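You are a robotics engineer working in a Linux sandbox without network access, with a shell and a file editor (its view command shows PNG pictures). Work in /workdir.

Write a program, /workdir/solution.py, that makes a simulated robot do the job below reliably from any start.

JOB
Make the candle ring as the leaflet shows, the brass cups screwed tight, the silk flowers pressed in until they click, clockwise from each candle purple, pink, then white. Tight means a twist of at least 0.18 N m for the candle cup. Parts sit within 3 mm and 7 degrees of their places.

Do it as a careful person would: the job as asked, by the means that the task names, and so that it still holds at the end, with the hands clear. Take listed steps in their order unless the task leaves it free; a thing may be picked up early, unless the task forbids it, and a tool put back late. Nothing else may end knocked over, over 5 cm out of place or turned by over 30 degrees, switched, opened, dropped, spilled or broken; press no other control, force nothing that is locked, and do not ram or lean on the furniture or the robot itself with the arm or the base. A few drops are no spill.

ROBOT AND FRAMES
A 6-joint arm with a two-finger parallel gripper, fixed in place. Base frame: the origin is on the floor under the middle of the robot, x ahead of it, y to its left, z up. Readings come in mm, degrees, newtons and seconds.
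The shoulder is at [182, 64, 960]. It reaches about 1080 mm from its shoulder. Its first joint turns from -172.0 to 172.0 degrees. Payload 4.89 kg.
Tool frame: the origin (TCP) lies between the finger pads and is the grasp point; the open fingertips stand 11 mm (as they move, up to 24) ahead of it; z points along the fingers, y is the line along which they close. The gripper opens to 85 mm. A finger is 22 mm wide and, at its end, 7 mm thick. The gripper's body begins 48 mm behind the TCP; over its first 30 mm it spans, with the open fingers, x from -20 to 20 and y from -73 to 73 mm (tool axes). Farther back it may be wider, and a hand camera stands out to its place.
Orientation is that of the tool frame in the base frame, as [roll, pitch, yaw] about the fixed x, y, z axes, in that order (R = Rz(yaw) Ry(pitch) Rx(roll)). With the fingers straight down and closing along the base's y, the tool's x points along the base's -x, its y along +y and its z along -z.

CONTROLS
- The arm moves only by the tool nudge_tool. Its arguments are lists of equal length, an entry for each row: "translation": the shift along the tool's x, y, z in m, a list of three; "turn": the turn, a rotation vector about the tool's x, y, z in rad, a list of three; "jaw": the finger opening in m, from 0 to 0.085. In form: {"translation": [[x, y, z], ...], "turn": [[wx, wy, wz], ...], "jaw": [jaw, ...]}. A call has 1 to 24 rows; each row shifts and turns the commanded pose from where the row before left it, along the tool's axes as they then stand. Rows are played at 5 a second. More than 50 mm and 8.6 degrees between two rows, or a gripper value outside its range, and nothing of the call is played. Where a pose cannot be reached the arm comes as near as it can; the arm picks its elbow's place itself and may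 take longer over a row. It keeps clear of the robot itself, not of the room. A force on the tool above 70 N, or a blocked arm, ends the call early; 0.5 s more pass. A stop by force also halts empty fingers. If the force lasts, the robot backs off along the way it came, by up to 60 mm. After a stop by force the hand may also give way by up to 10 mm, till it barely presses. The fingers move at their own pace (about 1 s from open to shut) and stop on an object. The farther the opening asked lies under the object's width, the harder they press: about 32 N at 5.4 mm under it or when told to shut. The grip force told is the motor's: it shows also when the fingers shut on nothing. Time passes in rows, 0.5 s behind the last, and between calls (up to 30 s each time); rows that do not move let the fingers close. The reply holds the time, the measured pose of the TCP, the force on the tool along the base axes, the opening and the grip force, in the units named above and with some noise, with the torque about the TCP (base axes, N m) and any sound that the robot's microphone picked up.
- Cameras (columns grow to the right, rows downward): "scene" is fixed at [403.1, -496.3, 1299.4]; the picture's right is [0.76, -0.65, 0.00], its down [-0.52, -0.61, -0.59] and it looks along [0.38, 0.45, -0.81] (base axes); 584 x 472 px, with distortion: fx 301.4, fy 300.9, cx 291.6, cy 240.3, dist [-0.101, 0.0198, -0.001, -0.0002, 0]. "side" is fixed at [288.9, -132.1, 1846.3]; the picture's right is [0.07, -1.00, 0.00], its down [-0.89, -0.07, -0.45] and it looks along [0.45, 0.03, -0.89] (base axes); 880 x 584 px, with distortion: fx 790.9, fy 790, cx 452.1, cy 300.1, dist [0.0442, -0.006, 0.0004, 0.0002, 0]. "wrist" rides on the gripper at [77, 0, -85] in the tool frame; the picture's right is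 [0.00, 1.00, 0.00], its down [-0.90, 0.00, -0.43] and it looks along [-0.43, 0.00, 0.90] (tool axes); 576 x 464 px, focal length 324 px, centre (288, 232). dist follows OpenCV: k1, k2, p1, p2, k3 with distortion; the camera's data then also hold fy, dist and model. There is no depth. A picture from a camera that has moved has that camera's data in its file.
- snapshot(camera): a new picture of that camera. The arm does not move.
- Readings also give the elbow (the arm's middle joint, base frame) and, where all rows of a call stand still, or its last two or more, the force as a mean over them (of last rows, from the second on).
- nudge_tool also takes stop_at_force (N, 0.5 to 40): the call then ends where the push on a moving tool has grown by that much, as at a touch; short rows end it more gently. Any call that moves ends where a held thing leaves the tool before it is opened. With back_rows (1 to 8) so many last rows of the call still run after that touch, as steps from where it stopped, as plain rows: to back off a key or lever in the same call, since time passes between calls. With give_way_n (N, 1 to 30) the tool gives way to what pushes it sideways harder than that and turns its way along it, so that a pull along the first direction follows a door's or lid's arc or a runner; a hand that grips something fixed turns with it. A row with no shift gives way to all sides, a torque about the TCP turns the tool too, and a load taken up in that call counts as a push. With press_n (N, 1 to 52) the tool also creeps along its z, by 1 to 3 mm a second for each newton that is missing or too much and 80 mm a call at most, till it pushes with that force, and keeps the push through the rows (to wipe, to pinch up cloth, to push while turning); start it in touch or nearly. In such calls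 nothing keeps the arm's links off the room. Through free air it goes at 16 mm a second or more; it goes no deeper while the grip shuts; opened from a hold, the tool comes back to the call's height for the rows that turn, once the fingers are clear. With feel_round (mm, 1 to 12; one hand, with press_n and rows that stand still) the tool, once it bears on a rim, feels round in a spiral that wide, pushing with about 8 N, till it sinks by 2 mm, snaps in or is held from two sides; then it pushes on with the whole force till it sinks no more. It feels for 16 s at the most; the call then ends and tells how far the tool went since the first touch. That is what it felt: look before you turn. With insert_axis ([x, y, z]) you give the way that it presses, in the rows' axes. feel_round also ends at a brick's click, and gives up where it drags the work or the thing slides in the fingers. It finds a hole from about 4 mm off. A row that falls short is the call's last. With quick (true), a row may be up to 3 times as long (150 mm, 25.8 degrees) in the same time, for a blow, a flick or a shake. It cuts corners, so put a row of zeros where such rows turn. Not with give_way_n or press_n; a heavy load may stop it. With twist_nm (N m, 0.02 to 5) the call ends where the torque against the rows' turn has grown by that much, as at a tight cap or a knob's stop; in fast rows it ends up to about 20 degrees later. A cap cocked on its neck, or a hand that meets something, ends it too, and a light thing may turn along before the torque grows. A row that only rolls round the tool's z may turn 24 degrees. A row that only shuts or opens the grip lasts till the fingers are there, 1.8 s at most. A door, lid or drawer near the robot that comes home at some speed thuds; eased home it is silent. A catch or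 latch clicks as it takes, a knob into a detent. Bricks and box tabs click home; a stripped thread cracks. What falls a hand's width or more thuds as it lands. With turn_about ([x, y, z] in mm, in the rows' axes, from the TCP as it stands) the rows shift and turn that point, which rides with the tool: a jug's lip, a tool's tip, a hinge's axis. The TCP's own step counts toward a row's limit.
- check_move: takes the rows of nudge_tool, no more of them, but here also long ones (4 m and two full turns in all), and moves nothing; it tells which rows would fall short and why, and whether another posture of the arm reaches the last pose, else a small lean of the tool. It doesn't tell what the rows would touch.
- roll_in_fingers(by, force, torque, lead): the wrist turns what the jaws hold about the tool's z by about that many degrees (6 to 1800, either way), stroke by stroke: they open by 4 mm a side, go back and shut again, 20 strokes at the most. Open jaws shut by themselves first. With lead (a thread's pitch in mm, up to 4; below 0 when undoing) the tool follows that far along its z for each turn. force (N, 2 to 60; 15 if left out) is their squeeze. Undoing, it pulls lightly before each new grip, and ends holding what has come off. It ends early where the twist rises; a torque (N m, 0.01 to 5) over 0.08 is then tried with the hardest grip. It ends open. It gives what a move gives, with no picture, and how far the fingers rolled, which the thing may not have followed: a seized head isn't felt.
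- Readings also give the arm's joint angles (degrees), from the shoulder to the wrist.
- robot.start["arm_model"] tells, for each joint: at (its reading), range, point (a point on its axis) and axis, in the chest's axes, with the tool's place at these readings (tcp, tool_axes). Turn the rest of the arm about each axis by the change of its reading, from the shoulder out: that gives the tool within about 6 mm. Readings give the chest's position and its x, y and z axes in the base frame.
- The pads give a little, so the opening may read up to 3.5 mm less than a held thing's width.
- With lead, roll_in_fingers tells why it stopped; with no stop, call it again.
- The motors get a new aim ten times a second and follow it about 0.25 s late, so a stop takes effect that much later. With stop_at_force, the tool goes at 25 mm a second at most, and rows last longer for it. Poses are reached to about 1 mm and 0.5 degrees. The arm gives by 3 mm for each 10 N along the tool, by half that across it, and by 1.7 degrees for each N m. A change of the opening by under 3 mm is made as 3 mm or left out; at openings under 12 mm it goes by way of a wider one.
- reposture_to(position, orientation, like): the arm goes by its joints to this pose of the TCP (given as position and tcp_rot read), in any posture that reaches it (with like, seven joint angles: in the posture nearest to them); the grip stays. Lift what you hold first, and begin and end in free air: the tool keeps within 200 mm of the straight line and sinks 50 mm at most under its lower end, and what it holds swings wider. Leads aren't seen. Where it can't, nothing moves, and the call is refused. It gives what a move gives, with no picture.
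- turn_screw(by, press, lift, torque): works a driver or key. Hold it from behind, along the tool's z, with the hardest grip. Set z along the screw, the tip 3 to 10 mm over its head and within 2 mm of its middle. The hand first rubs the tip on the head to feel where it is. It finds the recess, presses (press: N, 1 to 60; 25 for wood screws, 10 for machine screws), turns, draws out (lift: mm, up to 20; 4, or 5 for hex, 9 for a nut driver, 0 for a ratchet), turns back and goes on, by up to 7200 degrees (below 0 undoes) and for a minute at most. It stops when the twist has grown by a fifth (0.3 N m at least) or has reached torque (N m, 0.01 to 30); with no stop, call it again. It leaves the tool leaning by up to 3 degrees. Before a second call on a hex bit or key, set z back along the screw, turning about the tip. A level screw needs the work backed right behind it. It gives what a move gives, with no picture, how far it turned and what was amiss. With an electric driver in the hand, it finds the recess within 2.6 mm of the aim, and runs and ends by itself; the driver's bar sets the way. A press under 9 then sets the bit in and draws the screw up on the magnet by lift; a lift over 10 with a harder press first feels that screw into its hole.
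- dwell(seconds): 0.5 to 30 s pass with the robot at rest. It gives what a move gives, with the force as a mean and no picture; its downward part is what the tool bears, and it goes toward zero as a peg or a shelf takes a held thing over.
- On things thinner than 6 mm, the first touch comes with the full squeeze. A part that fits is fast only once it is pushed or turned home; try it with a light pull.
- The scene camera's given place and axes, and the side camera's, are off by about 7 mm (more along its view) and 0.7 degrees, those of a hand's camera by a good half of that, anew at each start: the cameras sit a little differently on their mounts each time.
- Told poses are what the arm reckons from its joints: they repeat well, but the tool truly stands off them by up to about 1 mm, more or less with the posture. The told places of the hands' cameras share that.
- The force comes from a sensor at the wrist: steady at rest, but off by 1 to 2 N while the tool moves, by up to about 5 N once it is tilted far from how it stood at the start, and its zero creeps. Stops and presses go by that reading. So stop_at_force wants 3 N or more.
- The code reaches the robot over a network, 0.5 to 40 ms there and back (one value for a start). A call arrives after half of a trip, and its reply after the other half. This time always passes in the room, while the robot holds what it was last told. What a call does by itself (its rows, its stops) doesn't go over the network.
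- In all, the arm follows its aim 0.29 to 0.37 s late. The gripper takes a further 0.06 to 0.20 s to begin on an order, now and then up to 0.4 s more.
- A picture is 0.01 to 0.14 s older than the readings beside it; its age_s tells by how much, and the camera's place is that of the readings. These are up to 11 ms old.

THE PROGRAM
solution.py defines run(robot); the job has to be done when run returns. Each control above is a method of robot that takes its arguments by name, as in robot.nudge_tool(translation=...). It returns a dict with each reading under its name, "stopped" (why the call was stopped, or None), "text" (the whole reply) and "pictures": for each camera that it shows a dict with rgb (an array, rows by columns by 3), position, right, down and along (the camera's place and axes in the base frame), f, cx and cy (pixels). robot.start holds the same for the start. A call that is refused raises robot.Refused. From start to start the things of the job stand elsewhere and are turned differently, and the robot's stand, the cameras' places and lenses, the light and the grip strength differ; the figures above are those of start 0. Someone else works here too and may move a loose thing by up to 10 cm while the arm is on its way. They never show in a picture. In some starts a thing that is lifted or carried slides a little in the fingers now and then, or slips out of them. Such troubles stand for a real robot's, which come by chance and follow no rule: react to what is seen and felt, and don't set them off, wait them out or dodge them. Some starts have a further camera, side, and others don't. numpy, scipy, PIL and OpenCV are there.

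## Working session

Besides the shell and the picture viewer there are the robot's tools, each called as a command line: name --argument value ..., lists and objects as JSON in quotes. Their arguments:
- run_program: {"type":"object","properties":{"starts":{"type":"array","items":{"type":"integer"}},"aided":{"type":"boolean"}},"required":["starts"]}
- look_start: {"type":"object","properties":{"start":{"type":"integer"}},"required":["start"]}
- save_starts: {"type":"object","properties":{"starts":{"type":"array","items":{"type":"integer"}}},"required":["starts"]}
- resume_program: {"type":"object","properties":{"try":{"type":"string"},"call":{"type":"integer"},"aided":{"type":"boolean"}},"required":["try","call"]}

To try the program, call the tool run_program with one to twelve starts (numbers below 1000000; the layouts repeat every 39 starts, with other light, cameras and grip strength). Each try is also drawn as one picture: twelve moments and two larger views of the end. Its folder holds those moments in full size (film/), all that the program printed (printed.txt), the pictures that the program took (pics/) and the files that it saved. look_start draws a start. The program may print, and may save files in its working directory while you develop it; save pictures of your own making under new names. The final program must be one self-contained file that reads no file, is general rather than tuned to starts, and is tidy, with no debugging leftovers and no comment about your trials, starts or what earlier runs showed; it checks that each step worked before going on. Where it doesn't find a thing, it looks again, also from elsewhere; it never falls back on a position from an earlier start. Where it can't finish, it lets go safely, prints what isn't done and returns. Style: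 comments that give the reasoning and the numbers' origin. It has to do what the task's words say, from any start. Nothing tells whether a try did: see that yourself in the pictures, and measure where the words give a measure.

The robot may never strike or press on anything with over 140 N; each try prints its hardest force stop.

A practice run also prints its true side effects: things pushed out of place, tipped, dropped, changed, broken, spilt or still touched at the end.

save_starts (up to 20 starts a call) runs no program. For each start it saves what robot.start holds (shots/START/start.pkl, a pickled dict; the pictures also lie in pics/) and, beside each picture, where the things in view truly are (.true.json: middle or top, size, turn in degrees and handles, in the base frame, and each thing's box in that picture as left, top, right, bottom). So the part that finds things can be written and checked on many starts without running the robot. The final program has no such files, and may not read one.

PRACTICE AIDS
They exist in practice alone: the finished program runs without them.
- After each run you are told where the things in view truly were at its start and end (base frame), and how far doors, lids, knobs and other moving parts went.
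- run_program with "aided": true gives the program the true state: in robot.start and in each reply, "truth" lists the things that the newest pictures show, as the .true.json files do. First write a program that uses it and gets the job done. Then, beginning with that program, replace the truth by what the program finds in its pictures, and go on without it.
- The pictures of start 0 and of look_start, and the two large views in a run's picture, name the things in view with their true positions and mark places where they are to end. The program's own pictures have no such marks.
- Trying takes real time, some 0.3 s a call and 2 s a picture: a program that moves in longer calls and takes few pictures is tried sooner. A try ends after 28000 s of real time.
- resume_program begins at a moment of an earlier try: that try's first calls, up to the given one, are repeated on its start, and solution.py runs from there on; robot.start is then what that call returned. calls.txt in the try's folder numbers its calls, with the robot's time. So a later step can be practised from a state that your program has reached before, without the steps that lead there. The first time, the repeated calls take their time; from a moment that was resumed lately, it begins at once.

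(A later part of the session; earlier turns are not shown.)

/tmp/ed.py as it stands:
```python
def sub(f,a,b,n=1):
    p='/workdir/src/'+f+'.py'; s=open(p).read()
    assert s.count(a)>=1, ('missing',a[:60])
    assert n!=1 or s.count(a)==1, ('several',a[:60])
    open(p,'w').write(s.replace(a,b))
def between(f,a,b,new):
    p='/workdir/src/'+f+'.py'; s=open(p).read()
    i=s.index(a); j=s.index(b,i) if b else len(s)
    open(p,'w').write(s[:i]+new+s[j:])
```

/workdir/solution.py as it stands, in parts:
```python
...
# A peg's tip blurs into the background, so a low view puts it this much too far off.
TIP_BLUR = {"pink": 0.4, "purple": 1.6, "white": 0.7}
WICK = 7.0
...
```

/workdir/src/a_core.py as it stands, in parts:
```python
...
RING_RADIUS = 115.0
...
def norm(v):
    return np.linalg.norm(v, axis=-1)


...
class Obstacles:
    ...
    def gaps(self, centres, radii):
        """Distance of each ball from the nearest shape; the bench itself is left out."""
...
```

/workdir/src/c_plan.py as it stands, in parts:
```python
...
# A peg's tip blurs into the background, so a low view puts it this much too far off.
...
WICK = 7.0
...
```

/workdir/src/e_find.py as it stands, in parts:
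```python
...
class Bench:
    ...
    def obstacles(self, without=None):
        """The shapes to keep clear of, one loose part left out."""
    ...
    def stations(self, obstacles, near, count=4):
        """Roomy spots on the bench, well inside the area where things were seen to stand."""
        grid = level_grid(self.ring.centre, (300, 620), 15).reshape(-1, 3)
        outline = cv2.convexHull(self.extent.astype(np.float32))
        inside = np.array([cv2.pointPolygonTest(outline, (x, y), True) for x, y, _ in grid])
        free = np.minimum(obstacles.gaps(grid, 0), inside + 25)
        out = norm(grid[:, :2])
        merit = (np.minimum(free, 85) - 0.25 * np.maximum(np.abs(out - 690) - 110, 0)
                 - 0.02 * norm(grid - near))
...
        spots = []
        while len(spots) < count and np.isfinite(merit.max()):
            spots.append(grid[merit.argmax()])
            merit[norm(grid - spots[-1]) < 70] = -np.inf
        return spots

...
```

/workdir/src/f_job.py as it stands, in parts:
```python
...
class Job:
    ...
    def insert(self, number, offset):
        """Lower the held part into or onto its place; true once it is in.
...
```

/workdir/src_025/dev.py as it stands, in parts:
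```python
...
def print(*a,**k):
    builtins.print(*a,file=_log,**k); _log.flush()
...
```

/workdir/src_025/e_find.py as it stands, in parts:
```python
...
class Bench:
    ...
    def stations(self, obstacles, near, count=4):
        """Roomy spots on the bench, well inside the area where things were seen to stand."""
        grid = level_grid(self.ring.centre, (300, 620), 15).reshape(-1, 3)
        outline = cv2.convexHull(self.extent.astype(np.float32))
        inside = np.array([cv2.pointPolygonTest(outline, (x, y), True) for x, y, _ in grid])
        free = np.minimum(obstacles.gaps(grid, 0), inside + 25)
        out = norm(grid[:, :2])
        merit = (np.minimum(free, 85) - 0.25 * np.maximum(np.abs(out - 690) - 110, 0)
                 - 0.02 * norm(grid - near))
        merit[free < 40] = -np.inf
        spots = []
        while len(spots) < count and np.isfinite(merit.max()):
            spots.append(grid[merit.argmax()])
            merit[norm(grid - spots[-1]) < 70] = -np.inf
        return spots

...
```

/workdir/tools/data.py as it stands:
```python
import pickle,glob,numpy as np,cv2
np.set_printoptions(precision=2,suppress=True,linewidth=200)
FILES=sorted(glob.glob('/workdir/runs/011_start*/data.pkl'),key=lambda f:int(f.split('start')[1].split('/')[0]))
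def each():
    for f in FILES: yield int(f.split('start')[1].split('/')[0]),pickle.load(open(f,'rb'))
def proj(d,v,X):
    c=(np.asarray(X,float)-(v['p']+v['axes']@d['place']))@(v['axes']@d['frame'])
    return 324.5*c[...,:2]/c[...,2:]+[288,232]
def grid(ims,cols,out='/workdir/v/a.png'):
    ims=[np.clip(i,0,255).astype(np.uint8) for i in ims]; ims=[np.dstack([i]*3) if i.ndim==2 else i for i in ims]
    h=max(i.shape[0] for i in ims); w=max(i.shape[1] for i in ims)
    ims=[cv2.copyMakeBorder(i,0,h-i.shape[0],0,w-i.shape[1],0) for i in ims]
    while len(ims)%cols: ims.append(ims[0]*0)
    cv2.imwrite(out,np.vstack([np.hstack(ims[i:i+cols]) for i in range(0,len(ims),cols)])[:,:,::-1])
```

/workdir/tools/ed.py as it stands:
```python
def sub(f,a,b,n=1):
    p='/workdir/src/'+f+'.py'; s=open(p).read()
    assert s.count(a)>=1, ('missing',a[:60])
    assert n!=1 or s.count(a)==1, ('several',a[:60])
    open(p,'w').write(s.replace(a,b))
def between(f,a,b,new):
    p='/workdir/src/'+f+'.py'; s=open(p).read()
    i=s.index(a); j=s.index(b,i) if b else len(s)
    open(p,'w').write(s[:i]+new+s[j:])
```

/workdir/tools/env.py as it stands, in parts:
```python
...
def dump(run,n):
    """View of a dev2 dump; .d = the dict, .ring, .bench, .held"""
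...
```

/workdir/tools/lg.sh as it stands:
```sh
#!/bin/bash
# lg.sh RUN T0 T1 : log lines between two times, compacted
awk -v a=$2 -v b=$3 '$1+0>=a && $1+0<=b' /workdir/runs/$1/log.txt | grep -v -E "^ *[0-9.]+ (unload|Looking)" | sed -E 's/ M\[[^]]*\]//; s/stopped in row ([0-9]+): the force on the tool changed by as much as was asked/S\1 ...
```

```bash
cd /workdir && python - <<'E'
import sys; sys.path.insert(0,'tools')
from ed import *
sub('c_plan','TIP_BLUR = {"pink": 0.4, "purple": 1.6, "white": 0.7}','TIP_BLUR = {"pink": 0.6, "purple": 2.0, "white": 0.7}')
sub('e_find','''        merit[free < 40] = -np.inf
''','''        # The ring's middle has to stay bare: held parts are measured against it.
        merit[(free < 40) | (norm(grid - self.ring.centre) < RING_RADIUS)] = -np.inf
''')
E
cat > /tmp/a.py <<'E'
exec(open('/workdir/tools/env.py').read())
import glob
for d in sorted(glob.glob('runs/02[34]_*')+glob.glob('runs/015_*')):
    run=d[5:]
    try: vs=[dump(run,n) for n in range(13,26)]
    except Exception: continue
    a=[v for v in vs if 'inspect' in v.d['by']][0]; b=a.bench; c=[p for p in b.parts if p.kind=='cup'][0]
    b.parts=[p for p in b.parts if p.kind!='collar']; o=b.obstacles(c); S=b.stations(o,c.middle); print(run[9:],[int(o.gaps(s,0)) for s in S],end=' | ')
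E
python /tmp/a.py; echo; T=$(grep "did not close" runs/027_start1015/log.txt | head -1 | awk '{print int($1)}'); tools/lg.sh 027_start1015 $((T-25)) $((T+50)) 200 | cut -c1-220 | grep -v survey
```

```text
40 [77, 66, 46, 54] | 42 [85, 78, 54, 50] | 43 [76, 74, 77, 56] | 44 [86, 76, 76, 76] | 45 [83, 68, 55, 54] | 47 [85, 86, 61, 56] | 48 [71, 71, 71, 80] | 49 [84, 95, 92, 51] | 51 [63, 51, 55, 57] | 52 [75, 73, 73, 57] | 56 [85, 92, 58, 85] | 69 [91, 83, 75, 44] | 39 [72, 66, 51, 64] | 49 [86, 96, 85, 62] | 52 [73, 73, 73, 52] | 70 [66, 77, 66, 50] | 71 [86, 86, 67, 51] | 72 [78, 62, 55, 53] | 73 [78, 63, 66, 45] | 74 [71, 72, 59, 54] | 75 [77, 77, 75, 49] | 77 [81, 71, 67, 71] | 1014 [72, 66, 51, 66] | 1015 [77, 72, 53, 43] | 1016 [74, 71, 61, 57] | 1017 [85, 78, 54, 48] | 1018 [77, 75, 70, 59] | 1019 [88, 76, 76, 76] | 1020 [63, 53, 63, 53] | 1024 [86, 97, 85, 62] | 1045 [72, 80, 63, 48] | 1046 [86, 86, 67, 51] | 1047 [72, 63, 55, 53] | 1048 [78, 64, 65, 51] | 
 160.1 fit (pink [ 605.69 -599.23 780.9 ] (V25 V26)) -> ([0.71 0.8 ] <pink [ 605.2 -598.2 738.9] t0.0 y0>) 
 160.1 inspect (<pink [ 605.7 -599.2 738.9] t0.0 y0>) -> <pink [ 605.2 -598.2 738.9] t0.0 y0> V26 
 166.3 recentre (<pink [ 605.2 -598.2 738.9] t0.0 y0> (V27)) -> ([0.75] <pink [ 606.9 -598. 738.9] t0.0 y0>) 
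 167.4 reply [ 586.7 -598.4 815.4] F[1.3, 2.3, -1.0] w67.9 ['heard: thud']
 182.6 ! pick (<pink [ 605.2 -598.2 738.9] t0.0 y0> <G sl30 w52>) the fingers did not close on the pink
 182.6 ! fit_part (pink 6) the fingers did not close on the pink
 184.3 recover () 
 203.1 track (V30) -> True [ 732.4 -117.1] -0.94 
 203.1 follow (V30) 
```

```bash
cd /workdir && wc -l src/*.py && cat /tmp/cfg.py && cat build.sh
```

```text
   227 src/a_core.py
   173 src/b_arm.py
   373 src/c_plan.py
   361 src/d_see.py
    28 src/dev.py
    70 src/dev2.py
    77 src/dev3.py
    16 src/e1.py
    33 src/e2.py
    33 src/e3.py
    34 src/e4.py
    37 src/e5.py
    27 src/e6.py
    41 src/e7.py
    25 src/e8.py
   441 src/e_find.py
   465 src/f_job.py
    76 src/lib0.py
    35 src/x1.py
    45 src/x2.py
    17 src/x3.py
    13 src/x4.py
  2647 total
DROP={'pink','purple','white'}; CHANCE=0.45; MOST=1; ROWS=16; SEED=0; STOP='candle'; FLIP=False; SKIP={'collar','cup'}
#!/bin/bash
# ./build.sh [extra files...]  -> solution.py
cd /workdir; cat src/a_core.py src/b_arm.py src/c_plan.py src/d_see.py src/e_find.py src/f_job.py "$@" > solution.py; python -c "import ast;ast.parse(open('solution.py').read())"
```

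```bash
cd /workdir && cat src/a_core.py src/b_arm.py
```

```text
"""Builds the candle ring: collars, cups, pink, purple and white flowers, candles.

Everything is found with the wrist camera, which is first calibrated on the ring.
Lengths are in mm, angles in degrees, forces in N, all in the robot's base frame.
The parts' sizes were measured from pictures and with the gripper.
"""
from collections import namedtuple
from functools import cached_property
from itertools import combinations

import cv2
import numpy as np
from scipy.optimize import least_squares
from scipy.spatial.transform import Rotation

UP = np.array([0.0, 0.0, 1.0])
FINGERS_DOWN = np.diag([-1.0, 1.0, -1.0])
OPEN = 85.0

# The ring has twelve places, 30 degrees apart; every fourth one is a stud.
# Heights count from the bench top.
RING_RADIUS = 115.0
RING_HALF_WIDTH = 42.0
MOSS_TOP = 22.0
SOCKET_TOP = 38.0
STUD_TOP = 42.0
BOARD_TOP = 20.0
STAND_TOP = 32.0
PEG_LENGTH = 14.0


class Trouble(Exception):
    """A step did not work; the caller looks again and tries anew."""


# ---------------------------------------------------------------- geometry

def norm(v):
    return np.linalg.norm(v, axis=-1)


def unit(v):
    v = np.asarray(v, float)
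    return v / np.maximum(norm(v), 1e-9)[..., None]


def turn(axis, degrees):
    """Rotation matrix (or matrices) about an axis."""
    return Rotation.from_rotvec(unit(axis) * np.radians(degrees)[..., None]).as_matrix()


def heading(degrees):
    a = np.radians(degrees)
    return np.stack([np.cos(a), np.sin(a), np.zeros_like(a)], -1)


def bearing(v):
    v = np.asarray(v)
    return np.degrees(np.arctan2(v[..., 1], v[..., 0]))


def angle_between(a, b):
    return np.degrees(np.arccos(np.clip(np.sum(unit(a) * unit(b), -1), -1, 1)))


def wrap(degrees, period=360.0):
    return (degrees + period / 2) % period - period / 2


def tool_axes(yaw, lean=0.0):
    """Fingers closing level and leaning towards the heading `yaw`.

    A positive lean puts the camera on the low side, a negative one on the high side.
    """
    yaw, lean = np.broadcast_arrays(np.asarray(yaw, float), np.asarray(lean, float))
    return turn(UP, yaw) @ turn([0, 1, 0], -lean) @ FINGERS_DOWN


def square_to(axis):
    """Two unit vectors square to an axis and to each other."""
    first = unit(np.cross(axis, UP if abs(axis[2]) < 0.9 else [1.0, 0, 0]))
    return first, np.cross(axis, first)


def tip_reach(opening):
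    """How far the fingertips stand ahead of the TCP: 11 mm open, 24.3 shut (57 mm links)."""
    return 11.0 + 0.957 * (np.sqrt(57.15 ** 2 - (opening / 2 - 4.9) ** 2) - 43.04)


# -------------------------------------------------------------- kinematics

class Kinematics:
    """Closed-form model of the six-joint arm, elbow up, for many poses at once."""

    def __init__(self, start):
        model = start["arm_model"]
        point, axis = np.array(model["point"]), np.array(model["axis"])
        self.base = np.array(start["chest position"]) + [point[0, 0], point[0, 1], point[1, 2]]
        self.upper = norm(np.cross(point[3] - point[1], axis[1]))
        self.fore = norm(np.cross(point[4] - point[3], axis[1]))
        self.side = (point[6] - point[0]) @ axis[1]
        self.link = norm(np.cross(point[6] - point[5], axis[6]))
        self.hand = (np.array(model["tcp"]) - point[5]) @ axis[6]
        # Stay off the joints' ends, the stretched elbow, the wrist's singular poses,
        # and the folds at which the robot takes the hand to meet the arm.
        limits = np.array(model["range"])[[0, 1, 3, 4, 5, 6]] + [5.0, -5.0]
        limits[2] = 10.0, 150.0
        limits[3] = 15.0, 255.0
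        limits[4] = 22.0, 145.0
        self.low, self.high = limits.T

    def joints(self, p, axes):
        """Joint angles for tool poses, and whether the arm can take them."""
        z = axes[..., 2]
        wrist = p - self.hand * z - self.base
        swing = bearing(wrist) - np.degrees(
            np.arcsin(self.side / np.maximum(norm(wrist[..., :2]), self.side)))
        out, across = heading(swing), heading(swing + 90)
        link = unit(np.cross(z, across))
        end = wrist - self.link * link
        r, h = np.sum(end * out, -1), end[..., 2]
        cosine = (r * r + h * h - self.upper ** 2 - self.fore ** 2) / (2 * self.upper * self.fore)
        elbow = np.arccos(np.clip(cosine, -1, 1))
        shoulder = np.arctan2(r, h) - np.arctan2(self.fore * np.sin(elbow),
                                                 self.upper + self.fore * np.cos(elbow))
        pitch = shoulder + elbow + np.pi / 2 - np.arctan2(np.sum(link * out, -1), link[..., 2])
        roll = np.arctan2(np.sum(np.cross(link, -axes[..., 0]) * z, -1),
                          np.sum(link * -axes[..., 0], -1))
        q = np.stack([swing, np.degrees(shoulder), np.degrees(elbow), np.degrees(pitch),
                      angle_between(z, across), np.degrees(roll)], -1)
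        return q, np.all((q >= self.low) & (q <= self.high), -1)

    def chain(self, q):
        """TCP, tool axes and the links' corner points for joint angles."""
        out, across = heading(q[..., 0]), heading(q[..., 0] + 90)

        def in_plane(degrees):
            a = np.radians(degrees)[..., None]
            return np.sin(a) * out + np.cos(a) * UP

        elbow = self.base + self.upper * in_plane(q[..., 1])
        end = elbow + self.fore * in_plane(q[..., 1] + q[..., 2])
        link = in_plane(q[..., 1] + q[..., 2] - q[..., 3] + 90)
        corner = end + self.side * across
        wrist = corner + self.link * link
        bend, roll = np.radians(q[..., 4:5]), np.radians(q[..., 5:6])
        z = np.cos(bend) * across + np.sin(bend) * np.cross(across, link)
        x = -(np.cos(roll) * link + np.sin(roll) * np.cross(z, link))
        axes = np.stack([x, np.cross(z, x), z], -1)
        return wrist + self.hand * z, axes, (elbow, end, corner, wrist)

    def link_balls(self, q):
        """Centres and radii of balls that cover the forearm and the wrist housings."""
        elbow, end, corner, wrist = self.chain(q)[2]
        centres = [elbow + (end - elbow) * t for t in (0.3, 0.5, 0.65, 0.8, 0.9)]
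        centres += [end + (corner - end) * t for t in (-0.2, 0.1, 0.4, 0.7, 1.0)]
        centres += [corner + (wrist - corner) * t for t in (-0.25, 0.35, 0.7, 1.0)]
        # The forearm's end is the thickest: it reaches some 63 mm past the joint's axis.
        return np.stack(centres, -2), np.array([52.0] * 4 + [58, 62, 68, 62] + [54] * 6)


def hand_balls(opening):
    """Balls (x, y, z, radius in the tool frame) that cover gripper, camera and flange."""
    half, tip = opening / 2, tip_reach(opening)
    finger = [(8, half + 3.5, tip - 3, 3.6), (3, half + 3.5, tip - 3, 3.6),
              (7, half + 5, tip - 11, 5), (5, half + 7, tip - 21, 7.5),
              (4, half + 9, tip - 33, 10), (5, half + 12, tip - 47, 13),
              (3, half + 14, tip - 60, 17), (0, 42 + half / 4, -62, 21),
              (0, 42, -80, 22), (0, 18, -70, 22)]
    balls = [(sx * x, sy * y, z, r) for x, y, z, r in finger
             for sy in (1, -1) for sx in ((1, -1) if x else (1,))]
    balls += [(0, 0, z, 42) for z in (-112, -140, -170, -200, -235, -265)]
    balls += [(82, y, -98, 22) for y in (-6, 6)] + [(55, 0, -108, 20)]
    balls += [(-52, 0, z, 22) for z in (-92, -118)]
    return np.array(balls, float)


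# ---------------------------------------------------------------- obstacles

class Obstacles:
    """What the arm has to keep clear of: the bench and simple shapes standing on it."""

    def __init__(self, bench):
        self.bench = bench
        self.front = 0.0    # the least x known to lie over the bench
        self.posts = []     # x, y, radius, top, radius of the circle it is swept round
        self.blocks = []    # centre, yaw, half sizes, top
        self.solids = []    # convex solids, as rows of outward normal and offset

    def gaps(self, centres, radii):
        """Distance of each ball from the nearest shape; the bench itself is left out."""
        gap = np.full(centres.shape[:-1], 500.0)
        x, y, z = np.moveaxis(centres, -1, 0)
        for px, py, radius, top, sweep in self.posts:
            out = np.abs(np.hypot(x - px, y - py) - sweep) - radius
            gap = np.minimum(gap, self._corner(out, z - top))
        for centre, yaw, half, top in self.blocks:
            local = np.abs((centres - centre) @ turn(UP, yaw))[..., :2] - half
            out = self._corner(local[..., 0], local[..., 1])
            gap = np.minimum(gap, self._corner(out, z - top))
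        for faces in self.solids:
            gap = np.minimum(gap, np.max(centres @ faces[:, :3].T - faces[:, 3], -1))
        return gap - radii

    @staticmethod
    def _corner(a, b):
        return np.hypot(np.maximum(a, 0), np.maximum(b, 0)) + np.minimum(np.maximum(a, b), 0)

    def room(self, kinematics, q, opening, load=None):
        """Least clearance of arm, hand and load for joint angles.

        The fingertips are placed to a millimetre and have to work close to things,
        so their clearance counts threefold, and over the bare bench tenfold.
        """
        p, axes, _ = kinematics.chain(q)
        balls = hand_balls(opening)
        weight = np.where(balls[:, 3] <= 10, 3.0, np.where(balls[:, 3] <= 17, 2.0, 1.0))
        if load is not None:
            balls, weight = np.vstack([balls, load]), np.r_[weight, np.ones(len(load))]
        centres = p[..., None, :] + balls[:, :3] @ np.swapaxes(axes, -1, -2)
        links, radii = kinematics.link_balls(q)
        centres, radii = np.concatenate([centres, links], -2), np.r_[balls[:, 3], radii]
        weight = np.r_[weight, np.ones(links.shape[-2])]
        over_bench = (centres[..., 2] - radii - self.bench) * np.where(weight == 3, 10.0, weight)
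        column = norm(centres[..., :2] - kinematics.base[:2]) - radii - 110.0
        column[..., len(balls):len(balls) + 3] = 500.0
        return np.minimum(np.minimum(self.gaps(centres, radii) * weight, over_bench), column).min(-1)


# ------------------------------------------------------------------ motion

class Arm:
    """Moves the tool, turning poses in the base frame into the robot's rows."""

    ROW_SHIFT, ROW_TURN, ROWS = 42.0, 7.5, 24    # just inside the limits of a call

    def __init__(self, robot):
        self.robot = robot
        self.kinematics = Kinematics(robot.start)
        self.jaw = OPEN
        self.load = None    # balls in the tool frame that cover the held part
        self.clicked = False
        self.tare = 0.0
        self.take(robot.start)

    def take(self, reply):
        self.reply = reply
        self.p = np.array(reply["position"], float)
        self.axes = Rotation.from_euler("xyz", reply["tcp_rot"], degrees=True).as_matrix()
        self.q = np.array(reply["joint angles"], float)[[0, 1, 3, 4, 5, 6]]
        self.width = reply["width"]
        self.force = np.array(reply.get("mean force", reply["ft_force"]), float)
        self.listen(reply)
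        return reply

    def listen(self, reply):
        heard = "".join(line for line in reply["text"].splitlines() if line.startswith("heard"))
        self.clicked |= "snap" in heard or "click" in heard

    def zero(self):
        """Note the force reading in free air; it creeps, and depends on the tool's tilt."""
        self.tare = self.force[2]

    @property
    def push(self):
        """How hard the tool presses down."""
        return self.force[2] - self.tare

    def play(self, points, frames, **options):
        """One call through the given poses, reckoned from the measured pose."""
        p, axes, shifts, turns = self.p, self.axes, [], []
        for point, frame in zip(points, frames):
            shifts.append((axes.T @ (point - p) / 1000).tolist())
            turns.append(Rotation.from_matrix(axes.T @ frame).as_rotvec().tolist())
            p, axes = point, frame
        return self.take(self.robot.nudge_tool(translation=shifts, turn=turns,
                                               jaw=[self.jaw / 1000] * len(shifts), **options))

    def stay(self, rows=1, **options):
        return self.play([self.p] * rows, [self.axes] * rows, **options)

    def grip(self, opening):
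        self.jaw = float(np.clip(opening, 0, OPEN))
        self.stay(2)
        return self.width

    def shift(self, by, step=ROW_SHIFT, rest=0, **options):
        """A straight move by a vector. Being relative, it is safe to use under load."""
        rows = min(self.ROWS - rest, max(1, int(np.ceil(norm(by) / step))))
        points = [self.p + np.asarray(by) * min(k, rows) / rows for k in range(1, rows + rest + 1)]
        return self.play(points, [self.axes] * len(points), **options)

    def line(self, p, axes=None, step=ROW_SHIFT, **options):
        """A short straight move to a pose, with a last row at rest to let the arm settle."""
        swing = Rotation.from_matrix(self.axes.T @ (self.axes if axes is None else axes)).as_rotvec()
        rows = max(norm(p - self.p) / step, np.degrees(norm(swing)) / self.ROW_TURN)
        rows = int(np.clip(np.ceil(rows), 1, self.ROWS - 1))
        part = np.minimum(np.arange(1, rows + 2) / rows, 1)[:, None]
        frames = self.axes @ Rotation.from_rotvec(part * swing).as_matrix()
        return self.play(self.p + part * (p - self.p), frames, **options)

    def settle(self, p, axes, within=0.45):
        """Trim the pose in free air; the joints stick by about half a millimetre."""
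        for _ in range(4):
            askew = np.degrees(Rotation.from_matrix(self.axes.T @ axes).magnitude())
            if norm(self.p - p) < within and askew < 0.35:
                return
            if self.line(p, axes)["stopped"]:
                raise Trouble("the arm met something")
        if norm(self.p - p) > 3:
            raise Trouble("the arm did not get to its pose")

    def touch(self, by, force=3.0, step=2.0):
        """Move slowly by a vector; true if the tool met something on the way."""
        return bool(self.shift(by, step, stop_at_force=force)["stopped"])

    def feel_for_hole(self, radius, force):
        """Let the robot feel round for a hole straight below, and press the part into it."""
        self.stay(2, press_n=force, feel_round=radius, insert_axis=(-UP @ self.axes).tolist())

    def unload(self):
        """Rise till the tool barely presses; the arm gives by some 0.25 mm a newton."""
        for _ in range(3):
            if self.push > 3:
                self.shift(0.2 * self.push * UP, rest=1)

    def _raised(self, q, height):
        """Joint angles for the same tool axes at a height, drawn in if that is out of reach."""
        p, axes, _ = self.kinematics.chain(q)
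        inward = unit((self.kinematics.base - p) * [1, 1, 0])
        options = p + max(height - p[2], 0) * UP + np.arange(0, 200, 15)[:, None] * inward
        angles, ok = self.kinematics.joints(options, np.tile(axes, (len(options), 1, 1)))
        return angles[np.argmax(ok)] if ok.any() else q

    @staticmethod
    def _trace(corners):
        """Joint angles at most 1.5 degrees apart along a path with the given corners."""
        legs = [np.linspace(a, b, 2 + int(np.abs(b - a).max() / 1.5))[1:]
                for a, b in zip(corners, corners[1:])]
        return np.vstack([corners[0]] + legs)

    def route(self, goal, obstacles):
        """The lowest path by the joints that keeps 30 mm of room, or as much as its ends have."""
        ends = obstacles.room(self.kinematics, np.array([self.q, goal]), self.width, self.load)
        midway = self.kinematics.base + 480 * heading((self.q[0] + goal[0]) / 2 + 16) + 80 * UP
        if self.load is not None:    # what slips out must not fall to the floor
            midway[0] = max(midway[0], obstacles.front + 70)
        ready = self.kinematics.joints(midway, FINGERS_DOWN)[0]
        ready[5] = (self.q[5] + goal[5]) / 2
        paths = [[self.q, goal]]
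        for via in ([], [ready]):
            paths += [[self.q, self._raised(self.q, obstacles.bench + h), *via,
                       self._raised(goal, obstacles.bench + h), goal]
                      for h in (130, 170, 220, 280, 350)]
        best, best_spare = None, -np.inf
        for corners in paths:
            trace = self._trace(corners)
            gone = np.r_[0, np.cumsum(norm(np.diff(self.kinematics.chain(trace)[0], axis=0))
                                      + 2 * norm(np.diff(trace[:, 3:], axis=0)))]
            wanted = np.minimum(30, np.minimum(ends[0] - 4 + gone / 6,
                                               ends[1] - 4 + (gone[-1] - gone) / 6))
            room = obstacles.room(self.kinematics, trace, self.width, self.load)
            spare = (room - wanted).min()
            if spare >= 0:
                return trace
            if spare > best_spare and room.min() > min(3, ends.min() - 4):
                best, best_spare = trace, spare
        if best is None:
            raise Trouble("no free way for the arm")
        return best

    def travel(self, p, axes, obstacles, opening=OPEN):
        """Go to a pose round the obstacles, starting and ending gently.

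        Empty fingers end at the given opening. They close before the move or open
        after it, so that the hand has one shape all the way.
        """
        goal, ok = self.kinematics.joints(np.asarray(p, float), axes)
        if not ok:
            raise Trouble("a pose is out of reach")
        if self.load is None and opening < self.jaw and self.grip(opening) > opening + 4:
            self.grip(OPEN)
            raise Trouble("something is between the fingers")
        trace = self.route(goal, obstacles)
        points, frames, _ = self.kinematics.chain(trace)
        swings = Rotation.from_matrix(np.swapaxes(frames[:-1], 1, 2) @ frames[1:]).magnitude()
        effort = np.maximum(norm(np.diff(points, axis=0)) / self.ROW_SHIFT,
                            np.degrees(swings) / self.ROW_TURN)
        effort = np.r_[0, np.cumsum(effort + 1e-6)]
        rows = int(np.ceil(effort[-1])) + 1
        marks = np.minimum((np.arange(1, rows + 2) - 0.5) / (rows - 0.5 + 1e-6), 1) * effort[-1]
        path = np.stack([np.interp(marks, effort, joint) for joint in trace.T], -1)
        points, frames, _ = self.kinematics.chain(path)
        points[-1], frames[-1] = p, axes
        for part in np.array_split(np.arange(len(path)), int(np.ceil(len(path) / self.ROWS))):
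            reply = self.play(points[part], frames[part])
            if reply["stopped"] or norm(self.p - points[part[-1]]) > 15:
                raise Trouble("a move was cut short: %s" % reply["stopped"])
        if self.load is None and opening > self.jaw:
            self.grip(opening)
```

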